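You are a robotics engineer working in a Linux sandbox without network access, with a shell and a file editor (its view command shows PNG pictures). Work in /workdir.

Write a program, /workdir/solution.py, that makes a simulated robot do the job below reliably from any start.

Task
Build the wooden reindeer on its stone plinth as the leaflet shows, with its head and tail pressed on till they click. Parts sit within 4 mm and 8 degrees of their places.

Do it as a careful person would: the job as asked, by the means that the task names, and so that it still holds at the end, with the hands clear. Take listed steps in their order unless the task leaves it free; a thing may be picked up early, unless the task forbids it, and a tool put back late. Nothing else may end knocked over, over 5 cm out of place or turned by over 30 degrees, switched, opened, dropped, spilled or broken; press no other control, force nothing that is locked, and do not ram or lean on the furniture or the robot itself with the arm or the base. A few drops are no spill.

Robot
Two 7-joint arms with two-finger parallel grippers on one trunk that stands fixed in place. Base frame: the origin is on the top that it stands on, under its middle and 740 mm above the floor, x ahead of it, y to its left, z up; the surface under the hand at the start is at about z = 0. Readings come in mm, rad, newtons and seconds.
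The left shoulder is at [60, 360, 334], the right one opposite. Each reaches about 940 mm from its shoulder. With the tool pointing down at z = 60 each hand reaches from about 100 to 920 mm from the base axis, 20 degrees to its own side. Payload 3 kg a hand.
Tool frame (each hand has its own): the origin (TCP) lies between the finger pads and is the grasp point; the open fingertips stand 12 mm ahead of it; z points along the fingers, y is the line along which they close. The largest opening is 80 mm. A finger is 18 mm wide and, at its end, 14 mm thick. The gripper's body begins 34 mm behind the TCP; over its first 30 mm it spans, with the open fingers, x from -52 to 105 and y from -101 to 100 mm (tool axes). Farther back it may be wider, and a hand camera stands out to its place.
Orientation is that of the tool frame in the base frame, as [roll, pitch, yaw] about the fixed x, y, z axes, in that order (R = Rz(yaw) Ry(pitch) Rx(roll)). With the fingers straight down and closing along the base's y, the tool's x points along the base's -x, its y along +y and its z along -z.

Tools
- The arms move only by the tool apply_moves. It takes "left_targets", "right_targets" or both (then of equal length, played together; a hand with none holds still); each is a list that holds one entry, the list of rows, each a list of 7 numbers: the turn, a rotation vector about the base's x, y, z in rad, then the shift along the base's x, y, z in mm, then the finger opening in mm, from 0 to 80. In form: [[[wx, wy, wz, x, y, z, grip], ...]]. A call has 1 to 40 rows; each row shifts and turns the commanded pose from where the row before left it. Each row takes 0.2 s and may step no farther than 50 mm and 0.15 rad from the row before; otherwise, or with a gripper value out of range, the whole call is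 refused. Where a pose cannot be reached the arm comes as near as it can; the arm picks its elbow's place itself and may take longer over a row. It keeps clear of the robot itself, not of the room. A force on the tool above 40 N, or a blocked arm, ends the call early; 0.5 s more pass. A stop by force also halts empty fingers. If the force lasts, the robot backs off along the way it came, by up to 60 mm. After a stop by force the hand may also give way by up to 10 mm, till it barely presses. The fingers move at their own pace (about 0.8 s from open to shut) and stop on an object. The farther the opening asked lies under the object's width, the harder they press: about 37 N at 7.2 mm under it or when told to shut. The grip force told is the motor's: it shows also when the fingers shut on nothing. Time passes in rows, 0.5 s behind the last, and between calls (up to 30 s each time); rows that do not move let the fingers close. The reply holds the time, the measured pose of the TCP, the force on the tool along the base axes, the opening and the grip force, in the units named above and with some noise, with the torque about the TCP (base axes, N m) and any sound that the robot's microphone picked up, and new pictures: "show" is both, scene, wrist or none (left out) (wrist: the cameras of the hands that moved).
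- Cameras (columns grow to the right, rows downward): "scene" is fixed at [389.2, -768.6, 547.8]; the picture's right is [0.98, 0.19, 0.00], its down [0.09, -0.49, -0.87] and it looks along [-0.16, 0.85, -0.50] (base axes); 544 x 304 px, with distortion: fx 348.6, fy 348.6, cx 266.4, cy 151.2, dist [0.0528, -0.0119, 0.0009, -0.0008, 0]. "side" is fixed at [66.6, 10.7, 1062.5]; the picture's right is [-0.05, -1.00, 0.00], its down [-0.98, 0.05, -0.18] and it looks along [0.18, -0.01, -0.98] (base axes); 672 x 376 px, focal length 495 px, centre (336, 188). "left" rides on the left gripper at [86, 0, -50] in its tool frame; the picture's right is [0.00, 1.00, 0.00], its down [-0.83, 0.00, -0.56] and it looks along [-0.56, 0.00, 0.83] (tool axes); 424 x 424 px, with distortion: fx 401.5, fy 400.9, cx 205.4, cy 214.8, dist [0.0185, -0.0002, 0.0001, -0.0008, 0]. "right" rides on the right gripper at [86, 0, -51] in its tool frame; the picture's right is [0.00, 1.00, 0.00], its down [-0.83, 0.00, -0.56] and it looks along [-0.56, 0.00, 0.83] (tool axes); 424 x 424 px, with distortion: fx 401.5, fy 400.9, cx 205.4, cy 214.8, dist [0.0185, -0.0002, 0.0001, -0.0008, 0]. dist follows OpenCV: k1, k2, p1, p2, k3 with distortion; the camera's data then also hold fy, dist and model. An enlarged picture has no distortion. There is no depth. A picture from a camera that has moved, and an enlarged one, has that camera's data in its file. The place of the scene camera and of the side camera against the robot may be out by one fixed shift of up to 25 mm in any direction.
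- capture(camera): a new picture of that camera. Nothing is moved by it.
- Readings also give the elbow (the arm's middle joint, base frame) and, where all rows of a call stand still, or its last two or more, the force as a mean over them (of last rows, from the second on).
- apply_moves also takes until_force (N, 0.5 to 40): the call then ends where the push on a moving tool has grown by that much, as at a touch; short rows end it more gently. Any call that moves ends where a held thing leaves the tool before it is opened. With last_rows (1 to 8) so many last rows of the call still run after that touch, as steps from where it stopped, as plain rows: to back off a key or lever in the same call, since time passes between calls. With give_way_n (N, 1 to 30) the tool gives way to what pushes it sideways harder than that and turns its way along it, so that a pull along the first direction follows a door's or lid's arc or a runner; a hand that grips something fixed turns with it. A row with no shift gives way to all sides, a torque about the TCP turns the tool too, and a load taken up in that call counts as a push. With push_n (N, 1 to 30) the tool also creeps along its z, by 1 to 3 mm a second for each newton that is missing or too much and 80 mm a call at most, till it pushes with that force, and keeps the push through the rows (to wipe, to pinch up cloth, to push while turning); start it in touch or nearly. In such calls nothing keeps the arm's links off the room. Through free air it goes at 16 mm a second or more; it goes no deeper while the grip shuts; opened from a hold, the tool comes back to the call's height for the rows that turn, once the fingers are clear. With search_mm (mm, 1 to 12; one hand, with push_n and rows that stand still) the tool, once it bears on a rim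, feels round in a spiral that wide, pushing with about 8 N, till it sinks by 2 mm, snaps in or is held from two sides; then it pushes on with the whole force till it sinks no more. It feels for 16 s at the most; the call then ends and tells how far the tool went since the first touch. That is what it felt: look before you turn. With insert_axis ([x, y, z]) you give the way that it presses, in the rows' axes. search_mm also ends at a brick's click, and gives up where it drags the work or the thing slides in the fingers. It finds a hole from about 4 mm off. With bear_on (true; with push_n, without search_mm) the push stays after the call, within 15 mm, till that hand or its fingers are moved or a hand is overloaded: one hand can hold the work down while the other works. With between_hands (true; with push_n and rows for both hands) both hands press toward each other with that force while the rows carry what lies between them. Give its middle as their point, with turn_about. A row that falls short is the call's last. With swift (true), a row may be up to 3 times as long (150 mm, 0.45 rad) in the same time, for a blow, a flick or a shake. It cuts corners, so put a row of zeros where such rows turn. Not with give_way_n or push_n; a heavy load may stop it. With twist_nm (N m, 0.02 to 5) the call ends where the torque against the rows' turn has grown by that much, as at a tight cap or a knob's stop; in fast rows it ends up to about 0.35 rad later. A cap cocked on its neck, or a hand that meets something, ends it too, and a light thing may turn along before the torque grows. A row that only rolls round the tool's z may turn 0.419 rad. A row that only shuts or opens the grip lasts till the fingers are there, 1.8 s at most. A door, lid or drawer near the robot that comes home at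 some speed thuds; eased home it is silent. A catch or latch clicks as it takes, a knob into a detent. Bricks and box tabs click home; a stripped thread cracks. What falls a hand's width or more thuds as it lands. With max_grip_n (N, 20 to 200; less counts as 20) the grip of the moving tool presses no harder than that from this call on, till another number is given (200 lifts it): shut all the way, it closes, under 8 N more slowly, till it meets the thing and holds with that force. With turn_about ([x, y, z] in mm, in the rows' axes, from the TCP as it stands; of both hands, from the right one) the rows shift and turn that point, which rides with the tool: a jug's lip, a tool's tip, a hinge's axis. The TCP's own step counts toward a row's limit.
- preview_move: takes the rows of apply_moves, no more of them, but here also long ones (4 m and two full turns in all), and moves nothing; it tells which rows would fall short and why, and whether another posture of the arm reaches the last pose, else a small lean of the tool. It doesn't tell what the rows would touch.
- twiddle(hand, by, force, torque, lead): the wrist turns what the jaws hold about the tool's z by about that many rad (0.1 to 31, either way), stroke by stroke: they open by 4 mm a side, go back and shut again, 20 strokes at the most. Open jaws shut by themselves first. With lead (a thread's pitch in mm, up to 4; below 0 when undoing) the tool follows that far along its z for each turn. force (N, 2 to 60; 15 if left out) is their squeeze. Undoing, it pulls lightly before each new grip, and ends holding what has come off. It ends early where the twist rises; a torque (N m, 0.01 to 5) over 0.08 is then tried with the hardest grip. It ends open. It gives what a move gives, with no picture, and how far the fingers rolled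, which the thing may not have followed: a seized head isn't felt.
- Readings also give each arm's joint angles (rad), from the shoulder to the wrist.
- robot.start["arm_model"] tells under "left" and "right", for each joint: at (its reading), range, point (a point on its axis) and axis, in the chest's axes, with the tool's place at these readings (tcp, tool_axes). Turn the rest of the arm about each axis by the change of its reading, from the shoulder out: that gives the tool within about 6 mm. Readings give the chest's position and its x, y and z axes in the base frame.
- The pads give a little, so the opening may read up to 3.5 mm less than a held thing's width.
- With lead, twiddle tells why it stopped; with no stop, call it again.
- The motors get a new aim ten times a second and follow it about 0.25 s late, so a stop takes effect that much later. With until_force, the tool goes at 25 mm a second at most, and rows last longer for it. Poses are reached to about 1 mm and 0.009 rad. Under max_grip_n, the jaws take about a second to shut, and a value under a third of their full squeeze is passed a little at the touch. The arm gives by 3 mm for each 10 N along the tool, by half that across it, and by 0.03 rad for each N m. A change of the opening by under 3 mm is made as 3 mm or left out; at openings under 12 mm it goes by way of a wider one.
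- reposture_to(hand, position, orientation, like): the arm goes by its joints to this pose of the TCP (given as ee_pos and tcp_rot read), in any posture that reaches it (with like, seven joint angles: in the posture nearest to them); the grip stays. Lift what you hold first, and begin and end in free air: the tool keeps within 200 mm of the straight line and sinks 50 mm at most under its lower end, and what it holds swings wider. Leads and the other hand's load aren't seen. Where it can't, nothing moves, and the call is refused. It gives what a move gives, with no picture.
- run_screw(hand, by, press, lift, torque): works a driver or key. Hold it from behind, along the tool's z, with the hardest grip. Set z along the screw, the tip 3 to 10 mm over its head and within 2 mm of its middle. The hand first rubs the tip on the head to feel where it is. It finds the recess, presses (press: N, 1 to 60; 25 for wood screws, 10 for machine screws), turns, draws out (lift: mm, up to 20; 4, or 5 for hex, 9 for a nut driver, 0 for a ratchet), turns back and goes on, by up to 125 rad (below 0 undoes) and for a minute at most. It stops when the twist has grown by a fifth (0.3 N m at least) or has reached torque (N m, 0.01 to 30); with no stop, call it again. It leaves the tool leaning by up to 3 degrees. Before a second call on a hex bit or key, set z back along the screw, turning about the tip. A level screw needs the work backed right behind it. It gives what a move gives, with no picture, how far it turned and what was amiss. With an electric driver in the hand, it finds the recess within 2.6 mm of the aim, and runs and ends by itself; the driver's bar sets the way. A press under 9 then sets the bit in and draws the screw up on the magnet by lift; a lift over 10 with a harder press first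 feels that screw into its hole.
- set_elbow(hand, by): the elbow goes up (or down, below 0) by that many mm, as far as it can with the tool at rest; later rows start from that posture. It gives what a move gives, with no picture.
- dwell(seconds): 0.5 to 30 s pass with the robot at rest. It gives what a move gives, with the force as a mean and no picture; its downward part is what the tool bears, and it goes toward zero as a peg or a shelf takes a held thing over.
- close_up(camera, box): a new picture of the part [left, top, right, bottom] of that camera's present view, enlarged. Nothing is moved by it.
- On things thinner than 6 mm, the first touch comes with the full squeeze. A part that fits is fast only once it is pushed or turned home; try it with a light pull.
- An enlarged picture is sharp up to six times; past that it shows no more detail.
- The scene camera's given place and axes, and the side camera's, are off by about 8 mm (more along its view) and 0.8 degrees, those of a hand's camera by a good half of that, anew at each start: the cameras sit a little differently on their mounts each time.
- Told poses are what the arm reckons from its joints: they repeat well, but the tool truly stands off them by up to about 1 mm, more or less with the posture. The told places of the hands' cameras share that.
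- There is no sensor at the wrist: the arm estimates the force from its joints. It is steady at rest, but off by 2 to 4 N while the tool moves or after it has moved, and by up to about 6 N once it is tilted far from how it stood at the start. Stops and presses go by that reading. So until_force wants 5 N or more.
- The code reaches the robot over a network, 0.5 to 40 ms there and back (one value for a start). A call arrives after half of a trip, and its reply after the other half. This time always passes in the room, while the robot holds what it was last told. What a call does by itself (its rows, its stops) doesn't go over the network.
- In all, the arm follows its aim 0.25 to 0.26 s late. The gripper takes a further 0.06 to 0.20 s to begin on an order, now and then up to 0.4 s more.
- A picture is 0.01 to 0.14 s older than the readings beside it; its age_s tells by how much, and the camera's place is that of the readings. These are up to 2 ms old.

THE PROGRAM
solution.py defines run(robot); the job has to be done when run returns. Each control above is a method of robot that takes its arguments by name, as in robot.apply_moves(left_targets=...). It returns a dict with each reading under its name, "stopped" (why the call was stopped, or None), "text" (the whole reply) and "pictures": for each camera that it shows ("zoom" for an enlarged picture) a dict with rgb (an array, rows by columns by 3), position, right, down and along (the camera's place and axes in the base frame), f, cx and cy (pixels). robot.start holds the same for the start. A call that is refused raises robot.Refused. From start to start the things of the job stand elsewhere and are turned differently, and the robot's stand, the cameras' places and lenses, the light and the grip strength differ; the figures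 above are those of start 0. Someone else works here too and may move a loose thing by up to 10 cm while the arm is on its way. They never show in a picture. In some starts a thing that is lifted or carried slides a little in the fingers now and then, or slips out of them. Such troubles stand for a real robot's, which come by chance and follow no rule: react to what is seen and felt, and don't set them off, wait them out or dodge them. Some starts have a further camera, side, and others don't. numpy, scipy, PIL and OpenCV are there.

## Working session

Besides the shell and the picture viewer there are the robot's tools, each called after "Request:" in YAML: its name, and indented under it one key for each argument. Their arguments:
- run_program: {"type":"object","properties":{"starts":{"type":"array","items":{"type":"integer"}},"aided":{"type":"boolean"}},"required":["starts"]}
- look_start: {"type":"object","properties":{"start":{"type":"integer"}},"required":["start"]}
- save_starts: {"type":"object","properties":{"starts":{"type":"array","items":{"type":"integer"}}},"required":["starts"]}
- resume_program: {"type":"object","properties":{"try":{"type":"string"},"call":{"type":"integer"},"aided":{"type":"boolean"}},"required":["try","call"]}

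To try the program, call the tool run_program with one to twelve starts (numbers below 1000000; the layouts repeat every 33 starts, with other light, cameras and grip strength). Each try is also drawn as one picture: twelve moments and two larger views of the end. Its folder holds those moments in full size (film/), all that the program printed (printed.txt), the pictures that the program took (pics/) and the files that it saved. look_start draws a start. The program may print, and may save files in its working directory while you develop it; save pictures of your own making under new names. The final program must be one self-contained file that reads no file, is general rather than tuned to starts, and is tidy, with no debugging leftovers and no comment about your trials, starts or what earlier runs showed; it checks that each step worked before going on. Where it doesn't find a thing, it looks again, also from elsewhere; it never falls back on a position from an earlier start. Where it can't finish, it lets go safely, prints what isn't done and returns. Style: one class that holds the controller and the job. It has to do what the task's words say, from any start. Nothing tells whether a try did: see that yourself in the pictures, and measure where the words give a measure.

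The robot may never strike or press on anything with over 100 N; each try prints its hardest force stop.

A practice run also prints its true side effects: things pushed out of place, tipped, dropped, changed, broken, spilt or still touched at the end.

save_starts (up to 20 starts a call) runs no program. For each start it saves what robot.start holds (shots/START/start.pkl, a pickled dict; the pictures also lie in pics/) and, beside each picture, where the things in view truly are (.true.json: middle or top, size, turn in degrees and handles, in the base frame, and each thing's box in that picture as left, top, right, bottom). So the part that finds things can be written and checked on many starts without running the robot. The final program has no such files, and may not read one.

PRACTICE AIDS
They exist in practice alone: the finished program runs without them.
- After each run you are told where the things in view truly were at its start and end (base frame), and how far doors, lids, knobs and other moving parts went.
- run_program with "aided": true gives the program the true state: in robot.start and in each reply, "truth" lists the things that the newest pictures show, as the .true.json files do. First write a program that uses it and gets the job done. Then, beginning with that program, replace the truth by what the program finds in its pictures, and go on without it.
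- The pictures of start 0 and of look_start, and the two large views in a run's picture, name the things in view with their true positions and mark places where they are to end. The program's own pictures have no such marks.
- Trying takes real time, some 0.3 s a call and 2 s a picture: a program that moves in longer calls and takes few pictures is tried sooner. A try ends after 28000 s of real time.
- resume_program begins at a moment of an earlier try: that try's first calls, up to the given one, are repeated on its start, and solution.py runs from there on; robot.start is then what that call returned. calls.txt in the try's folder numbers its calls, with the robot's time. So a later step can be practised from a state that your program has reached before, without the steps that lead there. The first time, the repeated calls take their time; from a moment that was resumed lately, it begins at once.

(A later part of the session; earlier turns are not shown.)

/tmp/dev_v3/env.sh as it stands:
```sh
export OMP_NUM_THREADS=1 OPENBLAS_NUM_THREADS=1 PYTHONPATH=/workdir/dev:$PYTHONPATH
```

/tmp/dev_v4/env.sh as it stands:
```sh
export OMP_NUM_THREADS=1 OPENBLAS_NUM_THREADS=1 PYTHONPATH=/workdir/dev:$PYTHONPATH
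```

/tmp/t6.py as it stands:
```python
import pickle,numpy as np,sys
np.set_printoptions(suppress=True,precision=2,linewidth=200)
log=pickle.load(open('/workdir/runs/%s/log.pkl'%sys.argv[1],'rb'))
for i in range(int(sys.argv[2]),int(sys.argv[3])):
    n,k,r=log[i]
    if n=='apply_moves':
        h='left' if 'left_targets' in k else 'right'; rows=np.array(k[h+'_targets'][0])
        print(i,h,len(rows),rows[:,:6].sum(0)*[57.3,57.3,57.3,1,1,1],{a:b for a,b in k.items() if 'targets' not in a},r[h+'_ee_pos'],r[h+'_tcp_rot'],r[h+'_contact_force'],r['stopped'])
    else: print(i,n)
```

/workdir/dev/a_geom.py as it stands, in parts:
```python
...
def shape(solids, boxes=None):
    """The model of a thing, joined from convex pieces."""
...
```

Request:
run_program:
  starts: [168,179,189,190]

```text
start 168: the program ran to its end; ended at 887 s after 402 calls; force stops 0; side effects: none; picture: runs/018_start168/film.png
truly, at the start (base frame, mm): stone plinth middle [384.0, -73.0, 11.0], turned -3.0 degrees; leg pair middle [265.0, 144.0, 53.0], turned -90.0 degrees; leg pair middle [146.0, 243.0, 8.0], turned -5.0 degrees; reindeer body middle [412.0, 178.0, 60.0], turned -54.0 degrees; red collar middle [225.0, -180.0, 6.0], turned 24.0 degrees; antler middle [349.0, -263.0, 44.0], turned -87.0 degrees; antler middle [352.0, -323.0, 44.0], turned -87.0 degrees; reindeer head middle [254.0, -354.0, 34.0], turned -87.0 degrees; white tail middle [441.0, -193.0, 8.0], turned -31.0 degrees; reindeer leaflet middle [619.0, 204.0, 133.0], turned -91.0 degrees; second reindeer parts board middle [339.0, -349.0, 13.0], turned -87.0 degrees; first reindeer parts board middle [350.0, 230.0, 9.0], turned -90.0 degrees
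truly, at the end (base frame, mm): stone plinth middle [384.0, -73.0, 11.0], turned -3.0 degrees; leg pair middle [344.0, -71.0, 57.0], turned 177.0 degrees; leg pair middle [424.0, -75.0, 57.0], turned 177.0 degrees; reindeer body middle [348.0, 139.0, 39.0], turned -54.0 degrees; red collar middle [225.0, -180.0, 6.0], turned 24.0 degrees; antler middle [349.0, -263.0, 44.0], turned -87.0 degrees; antler middle [352.0, -323.0, 44.0], turned -87.0 degrees; reindeer head middle [254.0, -354.0, 34.0], turned -87.0 degrees; white tail middle [441.0, -193.0, 8.0], turned -31.0 degrees
ENDED BY  line 2199, in run
    try: b.build()
         ~~~~~~~^^
  File "solution.py", line 2047, in build
    raise RuntimeError(f"the {kind} could not be fitted")
RuntimeError: the body could not be fitted

start 179: the program ran to its end; ended at 1259 s after 718 calls; force stops 0; side effects: none; picture: runs/018_start179/film.png
truly, at the start (base frame, mm): stone plinth middle [346.0, -59.0, 11.0], turned 9.0 degrees; leg pair middle [137.0, 132.0, 8.0], turned -103.0 degrees; leg pair middle [269.0, 288.0, 53.0], turned -86.0 degrees; reindeer body middle [391.0, 228.0, 60.0], turned -139.0 degrees; red collar middle [151.0, -246.0, 6.0], turned -10.0 degrees; antler middle [363.0, -259.0, 44.0], turned -85.0 degrees; antler middle [368.0, -319.0, 44.0], turned -85.0 degrees; reindeer head middle [271.0, -354.0, 34.0], turned -85.0 degrees; white tail middle [355.0, -391.0, 26.0], turned -85.0 degrees; reindeer leaflet middle [618.0, 210.0, 133.0], turned -89.0 degrees; second reindeer parts board middle [356.0, -345.0, 13.0], turned -85.0 degrees
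truly, at the end (base frame, mm): stone plinth middle [346.0, -59.0, 11.0], turned 9.0 degrees; leg pair middle [386.0, -53.0, 57.0], turned 9.0 degrees; leg pair middle [307.0, -65.0, 57.0], turned -171.0 degrees; reindeer body middle [346.0, -59.0, 134.0], turned 9.0 degrees; red collar middle [388.0, -53.0, 138.0], turned -82.0 degrees; antler middle [382.0, -26.0, 222.0], turned 9.0 degrees; antler middle [391.0, -81.0, 222.0], turned -171.0 degrees; reindeer head middle [405.0, -50.0, 180.0], turned 9.0 degrees; white tail middle [299.0, -67.0, 140.0], turned 46.0 degrees

start 189: the program ran to its end; ended at 1239 s after 737 calls; force stops 0; side effects: none; picture: runs/018_start189/film.png
truly, at the start (base frame, mm): stone plinth middle [388.0, 30.0, 11.0], turned -3.0 degrees; leg pair middle [233.0, 339.0, 53.0], turned -93.0 degrees; leg pair middle [100.0, 231.0, 8.0], turned -18.0 degrees; reindeer body middle [409.0, 443.0, 60.0], turned -113.0 degrees; red collar middle [152.0, -121.0, 6.0], turned -20.0 degrees; antler middle [349.0, -183.0, 44.0], turned -91.0 degrees; antler middle [348.0, -243.0, 44.0], turned -91.0 degrees; reindeer head middle [248.0, -268.0, 34.0], turned -91.0 degrees; white tail middle [368.0, -95.0, 8.0], turned -25.0 degrees; reindeer leaflet middle [615.0, 311.0, 133.0], turned -90.0 degrees; second reindeer parts board middle [333.0, -267.0, 13.0], turned -91.0 degrees
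truly, at the end (base frame, mm): stone plinth middle [388.0, 30.0, 11.0], turned -3.0 degrees; leg pair middle [348.0, 32.0, 57.0], turned -3.0 degrees; leg pair middle [428.0, 28.0, 57.0], turned -3.0 degrees; reindeer body middle [389.0, 30.0, 134.0], turned 177.0 degrees; red collar middle [346.0, 32.0, 138.0], turned 83.0 degrees; antler middle [346.0, 4.0, 222.0], turned 177.0 degrees; antler middle [349.0, 59.0, 222.0], turned -3.0 degrees; reindeer head middle [329.0, 32.0, 180.0], turned 177.0 degrees; white tail middle [437.0, 27.0, 140.0], turned -95.0 degrees

start 190: the program ran to its end; ended at 1133 s after 678 calls; force stops 0; side effects: none; picture: runs/018_start190/film.png
truly, at the start (base frame, mm): stone plinth middle [481.0, -103.0, 11.0], turned 11.0 degrees; leg pair middle [271.0, 149.0, 53.0], turned -84.0 degrees; leg pair middle [263.0, 218.0, 53.0], turned -84.0 degrees; reindeer body middle [414.0, 236.0, 60.0], turned 178.0 degrees; red collar middle [199.0, -263.0, 6.0], turned -61.0 degrees; antler middle [372.0, -317.0, 44.0], turned -110.0 degrees; antler middle [352.0, -373.0, 44.0], turned -110.0 degrees; reindeer head middle [250.0, -365.0, 34.0], turned -110.0 degrees; white tail middle [311.0, -433.0, 26.0], turned -110.0 degrees; second reindeer parts board middle [330.0, -392.0, 13.0], turned -110.0 degrees; reindeer leaflet middle [615.0, 225.0, 133.0], turned -90.0 degrees
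truly, at the end (base frame, mm): stone plinth middle [481.0, -103.0, 11.0], turned 11.0 degrees; leg pair middle [442.0, -111.0, 57.0], turned -169.0 degrees; leg pair middle [520.0, -96.0, 57.0], turned -169.0 degrees; reindeer body middle [482.0, -104.0, 134.0], turned -169.0 degrees; red collar middle [439.0, -112.0, 138.0], turned 44.0 degrees; antler middle [447.0, -139.0, 222.0], turned -169.0 degrees; antler middle [436.0, -84.0, 222.0], turned 11.0 degrees; reindeer head middle [423.0, -115.0, 180.0], turned -169.0 degrees; white tail middle [529.0, -94.0, 140.0], turned -140.0 degrees
```

```bash
cd /workdir; . dev/env.sh; (python3 dev/replay.py 018_start168 > /tmp/r1.txt 2>&1 &) ; python3 dev/sum.py 018_start168 | head -50; python3 dev/sum.py 018_start179 018_start189 018_start190
```

```text
== 018_start168
49 best_plan right cost 7.9 w 44 hold [-7.6 0. 56.3] slant 14 75
STOP 62 apply_moves stopped in row 5 (right hand): the held thing left the tool
62 pick False gap 0.0 force [ 2.8 1.4 -0.1] shift [ 0.43 -0.63 0.79] agree [0.81] 
63 fit_part leg FALSE (12s)
70 best_plan DETOUR right cost 7.3 w 44 hold [-9.2 0. 50.5] slant 14 15
SABOTAGE leg [358. 146. 131.]
NOTE 86 [('heard', 'thud')]
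88 travel FAILED right [-0.1 0.08 -0.08 2.68 -0.07 0.64 -3.26] 
88 carry_over FAILED 
89 fit_part leg FALSE (12s)
96 best_plan DETOUR right cost 8.4 w 43 hold [-10. 0. 21.6] slant 14 15
116 lay_down laid at [ 397. -428. 17.] 
116 fit_part leg FALSE (11s)
144 measure True agree [0.89] n 2 inhand [ 0.2 0.4 -9.1 2.3 -1.1 0. ] off [-0.5 -0.5 9.1 -2.7 -0.7 40.2] 
SABOTAGE body [401. 177. 161.]
NOTE 230 [('heard', 'thud')]
232 travel FAILED right [ 0.49 -0.05 0.23 2.61 0.02 0.58 0.75] 
232 carry_over FAILED 
234 fit_part body FALSE (4s)
240 inspect True left body mid [382.5 163.8 39.8] [348.9 139.4 38.9] yaw -54.0 tilt 88.8 agree [0.53] 
240 best_plan right cost 6.7 w 20 hold [43. -2.6 58.5] slant 29 60
254 pick False gap 28.0 force [-1.8 2.2 -0.8] shift [-0.81 1.28 0.84] agree [0.53] 
254 fit_part body FALSE 
261 inspect True left body mid [382.7 163.9 40.3] [349.2 139.4 39.2] yaw -53.9 tilt 88.5 agree [0.55] 
261 best_plan left cost 6.7 w 20 hold [43. -2.6 58.5] slant 29 60
275 pick False gap 28.0 force [ 1.2 1. -0.3] shift [-0.18 0.3 0.27] agree [0.53] 
275 fit_part body FALSE 
279 inspect True left body mid [382. 164.2 39.1] [348.4 139.9 39.5] yaw 125.9 tilt 90.5 agree [0.52] (11s)
279 best_plan left cost 6.1 w 20 hold [43. 2.6 58.5] slant 30 60
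290 pick False gap 28.0 force [ 1.9 0.6 -1.2] shift [2.37 3.8 1.22] agree [0.43] 
290 fit_part body FALSE (12s)
296 inspect True left body mid [381.8 163.9 39.5] [348.1 139.6 39.4] yaw -54.2 tilt 89.8 agree [0.53] 
296 best_plan right cost 7.0 w 20 hold [43. -2.9 57.8] slant 15 75
310 pick False gap 28.0 force [-0.1 1.6 0.7] shift [ 1.07 -0.01 0.04] agree [0.43] 
310 fit_part body FALSE 
317 inspect True left body mid [382.6 163.7 40.3] [349.1 139.2 39.3] yaw -53.9 tilt 88.7 agree [0.55] 
317 best_plan left cost 7.2 w 20 hold [43. -2.9 57.8] slant 14 75
322 pick False gap 32.1 force [0. 1.1 0. ] shift [0. 0. 0.] agree [0.37] 
322 fit_part body FALSE (24s)
326 inspect True left body mid [382.4 163.9 39.4] [348.8 139.5 39.2] yaw -54.1 tilt 89.8 agree [0.55] (12s)
326 best_plan left cost 7.2 w 20 hold [43. -2.9 57.8] slant 15 75
331 pick False gap 32.1 force [2.1 0.8 1.4] shift [0. 0. 0.] agree [0.40] 
331 fit_part body FALSE (34s)
336 inspect True left body mid [382.2 163.7 39. ] [348.6 139.4 39.4] yaw -54.1 tilt 90.6 agree [0.53] 
336 best_plan left cost 7.3 w 20 hold [43. -2.9 57.8] slant 16 75
341 pick False gap 32.1 force [1.7 1. 0.6] shift [0. 0. 0.] agree [0.39] 
341 fit_part body FALSE (25s)
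346 inspect True left body mid [382.2 163.5 39.1] [348.5 139.3 39.4] yaw -54.2 tilt 90.5 agree [0.52] 
346 best_plan left cost 7.3 w 20 hold [43. -2.9 57.8] slant 15 75
== 018_start179
48 best_plan DETOUR right cost 7.7 w 44 hold [-7.8 0. 48. ] slant 1 0
70 lay_down laid at [230. 77. 9.] 
70 fit_part leg FALSE (9s)
SABOTAGE leg [287. 222. 214.]
NOTE 135 [('heard', 'thud')]
137 travel FAILED right [ 0.56 -0.2 0.39 2.62 -0.14 0.9 -0.69] 
137 carry_over FAILED 
139 fit_part leg FALSE (4s)
153 best_plan DETOUR right cost 8.3 w 44 hold [-7.8 0. 48. ] slant 1 0
174 lay_down laid at [230. 76. 9.] 
174 fit_part leg FALSE (22s)
SABOTAGE collar [ 252. -232.  138.]
NOTE 292 [('heard', 'thud')]
294 travel FAILED left [ 0.55 0.19 0.21 2.1 0.49 1.12 -2.25] 
294 carry_over FAILED 
296 fit_part collar FALSE (13s)
SABOTAGE head [403. -68. 230.]
NOTE 370 [('heard', 'thud')]
372 travel FAILED left [ 0.56 0.02 0.3 2.39 0.27 0.53 -0.78] 
372 carry_over FAILED 
381 seen_on_seat NONE agree [0.11] n 4 off [-8.1 -2.4 0.5 0.4 -1.4 -3. ] 
381 fit_part head FALSE (6s)
397 inspect False left head mid [567.6 112. 16.7] [552.7 126.8 7.1] yaw -82.3 tilt 52.4 agree [0.30] (12s)
397 inspect False right head mid [567.6 112. 16.7] [552.7 126.8 7.1] yaw -82.3 tilt 52.4 agree [0.30] (29s)
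416 search [345.9 -59.1 22.1] yaw 8.5 tilt 0.1 boards ['[ 355.8 -344.7 18.4] yaw 94.8 tilt 0.0', '[353. 310.3 18.4] yaw 94.2 tilt 0.1']
416 fit_part head FALSE (55s)
421 best_plan None (57s)
421 pinch_plan right cost 7.3 w 34.7 hold [19.3 -0.9 -2. ] axis [0.1 0.99 0.01] slant 15 down [ 0.01 -0.01 1. ] (8s)
439 lay_down laid at [ 571. -164. 39.] 
439 put_away PUT AWAY 
439 fit_part head FALSE (68s)
444 best_plan DETOUR right cost 6.0 w 34 hold [3.8 0. 9. ] slant 45 45
465 lay_down laid at [ 445. -394. 44.] 
465 fit_part head FALSE (32s)
SABOTAGE no press
510 seen_on_seat seen agree [0.76] n 2 off [ 0.1 -0.8 -0.5 -0.4 -0.4 5.6] 
515 touch left [393. -59.2 213.5] yaw 30.0 tilt 179.8 
522 thumb THUMB 
SABOTAGE antler [ 392. -307.  127.]
542 travel FAILED right [ 0.59 -0.11 0.27 2.28 -0.18 1.15 -0.76] 
542 carry_over FAILED 
544 fit_part antler FALSE (4s)
557 best_plan right cost 6.5 w 5.2 hold [-11. 9.4 24. ] slant 46 54
578 measure True agree [0.62] n 2 inhand [ 0.6 -0.3 -0.7 -0.1 0. -0.2] off [ 1. 0.3 0.4 -1.6 -1.1 38.9] 
632 route LOW left 3 
648 route LOW left 4 
SABOTAGE no press
701 route LOW right FAILED 
701 travel FAILED right [ 0. -0.6 0. 2.1 0. 1.4 0. ] 
701 park FAILED right 
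710 touch left [299.3 -60.5 173.4] yaw -179.9 tilt 179.9 (4s)
716 thumb THUMB (4s)
real 1330 cpu 373
== 018_start189
51 best_plan right cost 6.8 w 44 hold [-6.7 0. 58.8] slant 29 60
SABOTAGE leg [397. 133. 194.]
NOTE 68 [('heard', 'thud, thud')]
70 travel FAILED right [ 1.06 0.29 -0.05 2.39 -1.76 0.88 -0.52] 
70 carry_over FAILED 
72 fit_part leg FALSE (4s)
87 inspect False left leg mid [543. 211.9 37.5] [541.6 246.8 38. ] yaw -177.9 tilt 90.8 agree [0.32] (9s)
87 inspect False left leg mid [543. 211.9 37.5] [541.6 246.8 38. ] yaw -177.9 tilt 90.8 agree [0.32] (18s)
106 search [387.3 29.5 22.2] yaw 176.8 tilt 0.2 boards ['[ 332.4 -267. 18.5] yaw 89.1 tilt 0.1', '[323.9 420.3 18.4] yaw 86.6 tilt 0.1']
106 fit_part leg FALSE (35s)
112 best_plan DETOUR right cost 9.1 w 43 hold [-7.8 -0. 19. ] slant 1 0
134 lay_down laid at [ 571. -183. 8.] 
134 fit_part leg FALSE (9s)
181 route LOW right FAILED 
181 travel FAILED right [ 0. -0.6 0. 2.1 0. 1.4 0. ] 
181 park FAILED right 
205 route LOW left FAILED 
205 travel FAILED left [ 0.41 -1.27 1.84 2.85 -2.56 -0.07 0.11] 
214 route LOW left FAILED 
214 travel FAILED left [ 0.42 -1.24 1.75 2.9 -2.34 -0.04 -0.21] (3s)
SABOTAGE body [413. 416. 131.]
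256 travel FAILED left [0.53 0.12 0.21 2.35 0.18 0.89 0.56] 
256 carry_over FAILED 
258 fit_part body FALSE (3s)
SABOTAGE collar [282. -71. 155.]
NOTE 326 [('heard', 'thud')]
328 travel FAILED left [ 0.59 -0.19 0.27 2.57 0.07 0.76 -0.83] 
328 carry_over FAILED 
330 fit_part collar FALSE (14s)
SABOTAGE head [ 241. -226.  185.]
NOTE 398 [('heard', 'thud')]
400 travel FAILED left [ 0.64 -0.13 0.31 2.45 -0.15 1.02 -0.6 ] 
400 carry_over FAILED 
402 fit_part head FALSE (6s)
SABOTAGE no press
449 seen_on_seat seen agree [0.79] n 2 off [ 0.2 0. 0.1 -0.8 0.4 6.8] 
455 touch right [339.4 36. 214.7] yaw -119.8 tilt 179.9 
464 thumb THUMB 
SABOTAGE antler [385. -69. 209.]
NOTE 482 [('heard', 'thud')]
484 travel FAILED right [ 0.72 0.05 0.29 2.08 -0.15 1.25 -0.44] 
484 carry_over FAILED 
486 fit_part antler FALSE (5s)
498 best_plan None (13s)
498 pinch_plan right cost 7.5 w 20.3 hold [ 4.8 13.6 58.6] axis [-0.09 -0.81 -0.58] slant 30 down [ 0. 0.58 -0.81] (9s)
516 lay_down laid at [ 571. -204. 5.] 
516 put_away PUT AWAY 
516 fit_part antler FALSE (49s)
521 best_plan DETOUR right cost 10.6 w 5.2 hold [11.2 8. 22. ] slant 2 0
532 route LOW right 4 
540 lay_down laid at [372. 329. 13.] 
540 fit_part antler FALSE (11s)
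548 best_plan left cost 6.5 w 5.2 hold [11. 9.4 24. ] slant 46 54
569 measure True agree [0.56] n 2 inhand [ 1.5 -0.9 -0.6 -0.4 -1.2 -0.8] off [ 1.5 -0.6 0. -0.4 -0.9 39.5] 
575 measure True agree [0.58] n 3 inhand [ 0.8 -0.8 0.2 -0.6 -0.9 -0.8] off [-0.8 -0.1 -0.6 -0. -0.6 21. ] 
583 measure True agree [0.59] n 2 inhand [ 0.9 -0.9 0.4 -0.6 -0.8 -0.5] off [-0.1 -0.1 -0.1 0.2 0. 13.6] 
589 seen_on_seat seen agree [0.56] n 2 off [ 3. -0.3 -0.2 0.3 -0.4 0.3] 
589 route LOW left FAILED 
589 travel FAILED left [ 0. -0.6 0. 2.1 0. 1.4 0. ] (3s)
589 park FAILED left (3s)
632 measure True agree [0.57] n 2 inhand [-0.6 -0.1 -0.5 0.7 -0.9 -0.8] off [ 0.2 0.2 -0.4 0.2 0.1 14.1] 
647 seen_on_seat seen agree [0.65] n 4 off [-3.1 -0.1 0.3 1.4 0.8 0.4] 
SABOTAGE tail [ 386. -101.   79.]
668 travel FAILED right [ 0.19 0.16 0.3 2.08 0.98 1.4 -2.24] 
668 carry_over FAILED 
670 fit_part tail FALSE (9s)
718 press clicked False [ 0.3 0.3 0.2 2.9 1.2 -1.5] 
728 touch left [439.3 19.6 173.2] yaw 29.9 tilt 179.9 
736 thumb THUMB 
real 1250 cpu 286
== 018_start190
SABOTAGE leg [ 536. -106.  233.]
NOTE 64 [('heard', 'thud')]
66 travel FAILED right [ 0.33 0.26 0.18 2.29 -0.09 0.59 -1.19] 
66 carry_over FAILED 
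75 seen_on_seat NONE agree [0.29] n 4 off [-0.4 -1.2 2.1 5.8 0.8 12.6] 
75 fit_part leg FALSE (6s)
SABOTAGE body [473.  71. 208.]
NOTE 191 [('heard', 'thud')]
193 travel FAILED left [0.64 0.51 0.16 1.77 0.16 1.02 0.88] 
193 carry_over FAILED 
195 fit_part body FALSE (4s)
257 pick True gap 33.8 force [ 0.5 -0.5 -0.1] shift [-5.16 -0.38 -1.46] agree [0.47] 
265 measure True agree [0.74] n 2 inhand [ 2.2 -6.1 -0.1 7.1 -0.4 0.9] off [-6. 0.7 -0.1 -2.2 4.6 68.9] 
SABOTAGE head [ 240. -347.  152.]
NOTE 309 [('heard', 'thud')]
311 travel FAILED left [ 0.76 0.39 0.22 1.76 -0.19 1.25 -0.32] 
311 carry_over FAILED 
313 fit_part head FALSE (5s)
330 best_plan None (47s)
330 pinch_plan left cost 11.9 w 36.1 hold [ 0. -20.5 -2.9] axis [-1. -0.02 0.01] slant 45 down [0.01 0.01 1. ] (5s)
349 lay_down laid at [331. 12. 23.] 
349 put_away PUT AWAY 
349 fit_part head FALSE (65s)
353 best_plan DETOUR left cost 8.0 w 34 hold [ 3.5 0. 12.4] slant 30 60
373 lay_down laid at [299. 151. 44.] 
373 fit_part head FALSE (32s)
REFUSED reposture_to it found no way there; nothing moved
394 travel FAILED right [-0.65 -0.41 1.21 2.49 -2.56 -0.08 -3.23] 
394 carry_over FAILED 
401 lay_down laid at [250. -69. 24.] 
401 put_away PUT AWAY 
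401 fit_part head FALSE (4s)
SABOTAGE no press
444 seen_on_seat seen agree [0.79] n 2 off [ 0.1 -0.2 0.1 -0.1 0.2 5.7] 
449 touch right [ 436.4 -117.5 213.5] yaw 150.0 tilt 179.9 
457 thumb THUMB 
477 route LOW left 4 
488 route LOW left 4 
SABOTAGE antler [ 449. -161.  293.]
NOTE 528 [('heard', 'thud')]
530 travel FAILED right [ 0.29 -0.34 0.14 2.44 0.36 1.01 1.6 ] 
530 carry_over FAILED 
538 seen_on_seat NONE agree [0.15] n 4 off [ -1.3 4.4 -11.7 -0.9 -0.3 0.5] 
538 fit_part antler FALSE (5s)
552 inspect False right antler mid [436.3 -46.6 2.8] [466.8 -46.7 12.9] yaw 102.0 tilt 79.9 agree [0.26] (11s)
552 inspect False right antler mid [436.3 -46.6 2.8] [466.8 -46.7 12.9] yaw 102.0 tilt 79.9 agree [0.26] (25s)
573 search [ 480.7 -104.1 22.1] yaw 11.3 tilt 0.0 boards ['[345. 242.7 18.3] yaw 96.3 tilt 0.1', '[ 329.9 -392. 18.6] yaw 70.5 tilt 0.0']
573 fit_part antler FALSE (37s)
601 route LOW left 3 
609 measure True agree [0.57] n 2 inhand [ 1.3 0.1 -1.4 0.2 -1.7 0.4] off [ 0.6 0.7 -0.3 -0.2 0.2 13.8] 
617 seen_on_seat seen agree [0.60] n 2 off [ 3.1 0.5 1.3 -0.6 0.2 -0.1] 
617 route LOW left 3 
SABOTAGE no press
671 touch right [ 529.7 -101. 173.1] yaw -0.1 tilt 179.8 
676 thumb THUMB 
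real 1230 cpu 316
```

```bash
cd /workdir; ls runs/018_start168 | head -40; python3 - <<'E'
import cv2,glob,numpy as np,os
fs=sorted(glob.glob('/workdir/runs/018_start168/d2[3-6]*'))
print(fs)
ims=[cv2.imread(f) for f in fs[:2]]
w=max(i.shape[1] for i in ims)
if os.path.exists('/tmp/m.png'): os.remove('/tmp/m.png')
cv2.imwrite('/tmp/m.png',np.vstack([np.pad(i,((0,0),(0,w-i.shape[1]),(0,0))) for i in ims]))
E
```

```text
calls.txt
d049_inspect_leg.jpg
d062_pick_leg.jpg
d070_inspect_leg.jpg
d096_inspect_leg.jpg
d121_inspect_leg.jpg
d144_measure_leg.jpg
d151_measure_leg.jpg
d157_measure_leg.jpg
d163_seat_leg.jpg
d170_inspect_leg.jpg
d192_measure_leg.jpg
d199_measure_leg.jpg
d204_measure_leg.jpg
d210_seat_leg.jpg
d216_inspect_body.jpg
d240_inspect_body.jpg
d254_pick_body.jpg
d261_inspect_body.jpg
d275_pick_body.jpg
d279_inspect_body.jpg
d290_pick_body.jpg
d296_inspect_body.jpg
d310_pick_body.jpg
d317_inspect_body.jpg
d322_pick_body.jpg
d326_inspect_body.jpg
d331_pick_body.jpg
d336_inspect_body.jpg
d341_pick_body.jpg
d346_inspect_body.jpg
d351_pick_body.jpg
d356_inspect_body.jpg
d361_pick_body.jpg
d365_inspect_body.jpg
d370_pick_body.jpg
d375_inspect_body.jpg
d380_pick_body.jpg
d385_inspect_body.jpg
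d390_pick_body.jpg
['/workdir/runs/018_start168/d240_inspect_body.jpg', '/workdir/runs/018_start168/d254_pick_body.jpg', '/workdir/runs/018_start168/d261_inspect_body.jpg']
```

View /tmp/m.png

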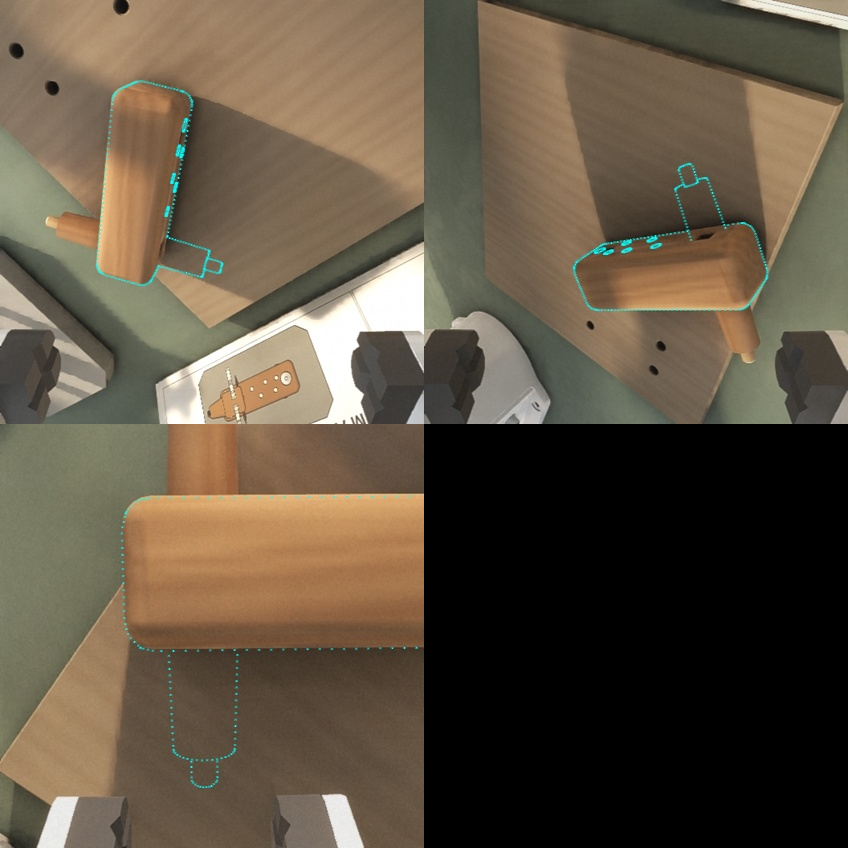

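```bash
cd /workdir; . dev/env.sh; cat /tmp/r1.txt | tail -3; ls /tmp/cases_*; for s in 189 190; do (python3 dev/replay.py 018_start$s > /tmp/r$s.txt 2>&1 &) ; done; grep -n -E '^(69|70|71|72|73)[0-9] |NOTE 7' runs/018_start189/trace.txt | cut -c1-200; python3 /tmp/t6.py 018_start189 708 737 | cut -c1-220
```

```text
/tmp/cases_015_start101.pkl
/tmp/cases_015_start102.pkl
/tmp/cases_015_start114.pkl
/tmp/cases_015_start117.pkl
/tmp/cases_016_start134.pkl
/tmp/cases_016_start135.pkl
/tmp/cases_017_start152.pkl
/tmp/cases_017_start154.pkl
/tmp/cases_017_start160.pkl
190:696 measure: True agree [0.81] n 2 inhand [-0.3 -0.8 -0.  -0.4  0.   0.1] off [-0.4 -0.4 -0.3 -1.1 -0.5 39. ] base [-0.6  0.1  0.2  1.3  0.4 -0.1] 
191:703 measure: True agree [0.82] n 3 inhand [-0.3 -0.6 -0.1 -0.  -0.4  0.3] off [-0.   0.2  0.2 -0.2  0.3 21.1] base [-0.3  0.   0.1  0.9 -0.1  0.1] 
192:707 measure: True agree [0.76] n 2 inhand [-0.3 -0.4 -0.1  0.1 -0.6  0.1] off [-0.1 -0.1  0.   0.1  0.3 14.7] base [-0.1 -0.1 -0.1  0.9 -0.7  0.1] 
193:708 align: h 1.2 off [-0.1 -0.1 -0.1  0.2  0.2 13.2] 
194:709 lower: True [17  7  1] F [-1.4  0.4  0.8] gap 15.3 off [-0.1 -0.1 -0.1  0.4  0.4  1.3] 
195:718 press: clicked False [ 0.3  0.3  0.2  2.9  1.2 -1.5] 
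196:722 seen_on_seat: seen agree [0.73] n 2 off [ 0.  -0.   1.4 -0.5  0.7  1.3] 
197:728 lower: True [34.   6.   1.2] F [-1.4 -0.6  2.2] gap 0.0 off  
198:728 touch: left [439.3  19.6 173.2] yaw 29.9 tilt 179.9 
199:     NOTE 734 [('heard', 'snap')]
200:735 press: clicked True  
201:736 thumb: THUMB 
202:736 fit_part: DONE tail mid [435.1  26.3 140.2] rel [-48.   0.  40.] yaw 0.7 tilt 0.0 t=1236
708 right 2 [ 0.11  0.12 -0.02 -0.03 -0.31 -1.49] {} [441.0, 21.2, 161.0] [-3.127, 1.052, -0.838] [-1.9, 1.1, 0.9] None
709 right 17 [  0.   0.   0.   0.   0. -17.] {'until_force': 7} [441.2, 21.4, 149.1] [-3.127, 1.052, -0.838] [-1.4, 0.4, 0.8] stopped in row 16 (right hand): the force on the tool changed by as much as was asked; the com
710 right 2 [ 0.  0.  0.  0.  0. -2.] {'until_force': np.float64(36.0)} [441.5, 21.5, 148.9] [-3.125, 1.054, -0.836] [-2.0, 0.3, 5.9] None
711 right 2 [ 0.  0.  0.  0.  0. -2.] {'until_force': np.float64(30.9)} [441.3, 21.5, 148.8] [-3.121, 1.054, -0.831] [-1.4, 0.3, 11.2] None
712 right 2 [ 0.  0.  0.  0.  0. -2.] {'until_force': np.float64(25.6)} [441.7, 21.6, 148.6] [-3.119, 1.056, -0.829] [-2.0, -0.2, 17.1] None
713 right 2 [ 0.  0.  0.  0.  0. -2.] {'until_force': np.float64(19.7)} [442.3, 21.7, 147.6] [-3.117, 1.058, -0.827] [-2.3, -0.4, 18.9] None
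714 right 2 [ 0.  0.  0.  0.  0. -2.] {'until_force': np.float64(17.900000000000002)} [442.4, 21.8, 145.6] [-3.117, 1.058, -0.827] [-1.4, -0.2, 19.4] None
715 right 2 [ 0.  0.  0.  0.  0. -2.] {'until_force': np.float64(17.400000000000002)} [442.6, 21.8, 145.4] [-3.122, 1.059, -0.831] [-1.8, -1.0, 24.6] None
716 right 2 [ 0.  0.  0.  0.  0. -2.] {'until_force': np.float64(12.2)} [443.0, 21.7, 145.4] [-3.126, 1.059, -0.834] [-2.0, -1.2, 27.2] None
717 right 2 [ 0.  0.  0.  0.  0. -2.] {'until_force': np.float64(9.600000000000001)} [443.5, 21.7, 145.3] [-3.129, 1.061, -0.836] [-2.6, -1.8, 32.5] None
718 right 1 [ 0.19  0.18  0.08  2.72  0.66 12.2 ] {} [443.9, 22.0, 146.2] [-3.128, 1.063, -0.834] [-2.0, 1.1, 2.9] None
719 right 1 [0. 0. 0. 0. 0. 0.] {} [444.0, 21.8, 145.6] [-3.129, 1.063, -0.836] [-1.6, 1.1, 0.2] None
720 right 8 [  0.     0.     0.    25.91 -29.52  21.96] {} [469.1, -8.3, 167.2] [-3.126, 1.061, -0.834] [-1.3, 0.9, -0.6] None
721 close_up
722 close_up
723 reposture_to
724 reposture_to
725 left 1 [0. 0. 0. 0. 0. 0.] {} [256.7, -56.5, 258.5] [2.769, 0.54, -3.128] [-1.1, -0.7, 3.1] None
726 reposture_to
727 reposture_to
728 left 29 [  0.   0.   0.   0.   0. -34.] {'until_force': 6} [439.3, 19.6, 173.2] [-3.14, 0.0, 0.522] [-1.4, -0.6, 2.2] stopped in row 29 (left hand): the force on the tool changed by as much as was asked; the commande
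729 left 2 [ 0.  0.  0.  0.  0. -2.] {'until_force': np.float64(36.0)} [439.5, 19.6, 173.1] [-3.14, 0.0, 0.522] [-1.7, -0.3, 5.2] None
730 left 2 [ 0.  0.  0.  0.  0. -2.] {'until_force': np.float64(33.0)} [439.7, 19.5, 172.9] [3.141, -0.002, 0.522] [-2.0, -0.1, 9.1] None
731 left 2 [ 0.  0.  0.  0.  0. -2.] {'until_force': np.float64(29.1)} [439.7, 19.6, 172.8] [3.141, -0.002, 0.522] [-1.6, -0.3, 12.8] None
732 left 2 [ 0.  0.  0.  0.  0. -2.] {'until_force': np.float64(25.4)} [440.7, 19.2, 172.7] [3.139, -0.004, 0.522] [-1.4, -0.2, 16.8] None
733 left 2 [ 0.  0.  0.  0.  0. -2.] {'until_force': np.float64(21.4)} [440.4, 18.7, 172.3] [3.139, -0.004, 0.522] [-1.2, -0.2, 18.4] None
734 left 2 [ 0.  0.  0.  0.  0. -2.] {'until_force': np.float64(19.8)} [440.7, 19.0, 171.6] [3.14, -0.005, 0.522] [-1.3, 0.4, 21.8] None
735 left 1 [ 0.06 -0.29 -0.09  1.69 -1.22 10.4 ] {} [440.1, 19.4, 172.1] [3.141, -0.005, 0.522] [-1.0, -0.5, 2.4] None
736 left 8 [ 0.  0.  0.  0.  0. 45.] {} [441.2, 19.1, 215.1] [3.14, -0.003, 0.524] [-1.9, 0.1, 1.8] None
```

```bash
cd /workdir; ls -la /tmp/cases_*.pkl; cat /tmp/r1.txt | tail -20; tail -5 /tmp/r189.txt /tmp/r190.txt; ps aux | grep replay | head; wc -l dev/*.py; cat dev/mk.sh
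```

```text
-rw-r--r-- 1 agent agent 69653632 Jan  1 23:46 /tmp/cases_015_start101.pkl
-rw-r--r-- 1 agent agent 78165357 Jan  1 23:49 /tmp/cases_015_start102.pkl
-rw-r--r-- 1 agent agent 87352020 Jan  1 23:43 /tmp/cases_015_start114.pkl
-rw-r--r-- 1 agent agent 11341610 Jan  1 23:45 /tmp/cases_015_start117.pkl
-rw-r--r-- 1 agent agent 69237865 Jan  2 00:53 /tmp/cases_016_start134.pkl
-rw-r--r-- 1 agent agent 80117861 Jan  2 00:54 /tmp/cases_016_start135.pkl
-rw-r--r-- 1 agent agent 79289034 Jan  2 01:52 /tmp/cases_017_start152.pkl
-rw-r--r-- 1 agent agent 56875814 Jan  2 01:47 /tmp/cases_017_start154.pkl
-rw-r--r-- 1 agent agent 86021949 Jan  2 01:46 /tmp/cases_017_start160.pkl
agent     7063  0.0  0.0   4320  2648 ?        S    04:06   0:00 grep replay
   210 dev/a2_parts.py
   197 dev/a_geom.py
   413 dev/b2_find.py
   146 dev/b_vis.py
   124 dev/base.py
   302 dev/c_motion.py
    32 dev/calib0.py
    20 dev/cam0.py
    13 dev/cases.py
    74 dev/consts.py
   723 dev/d_job.py
    40 dev/data.py
   141 dev/dbg.py
    44 dev/dropgen.py
    39 dev/droptest.py
     9 dev/ed.py
    35 dev/kin0.py
    12 dev/mont.py
    15 dev/nom.py
    40 dev/ortho.py
    35 dev/plantest.py
    41 dev/replay.py
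     7 dev/sab.py
    61 dev/shapefit.py
    38 dev/shapes0.py
    26 dev/sum.py
    19 dev/t1.py
  2856 total
#!/bin/bash
cd /workdir/dev; cat a_geom.py a2_parts.py consts.py b_vis.py b2_find.py c_motion.py d_job.py dbg.py "$@" > ../solution.pytail: option used in invalid context -- 5
```

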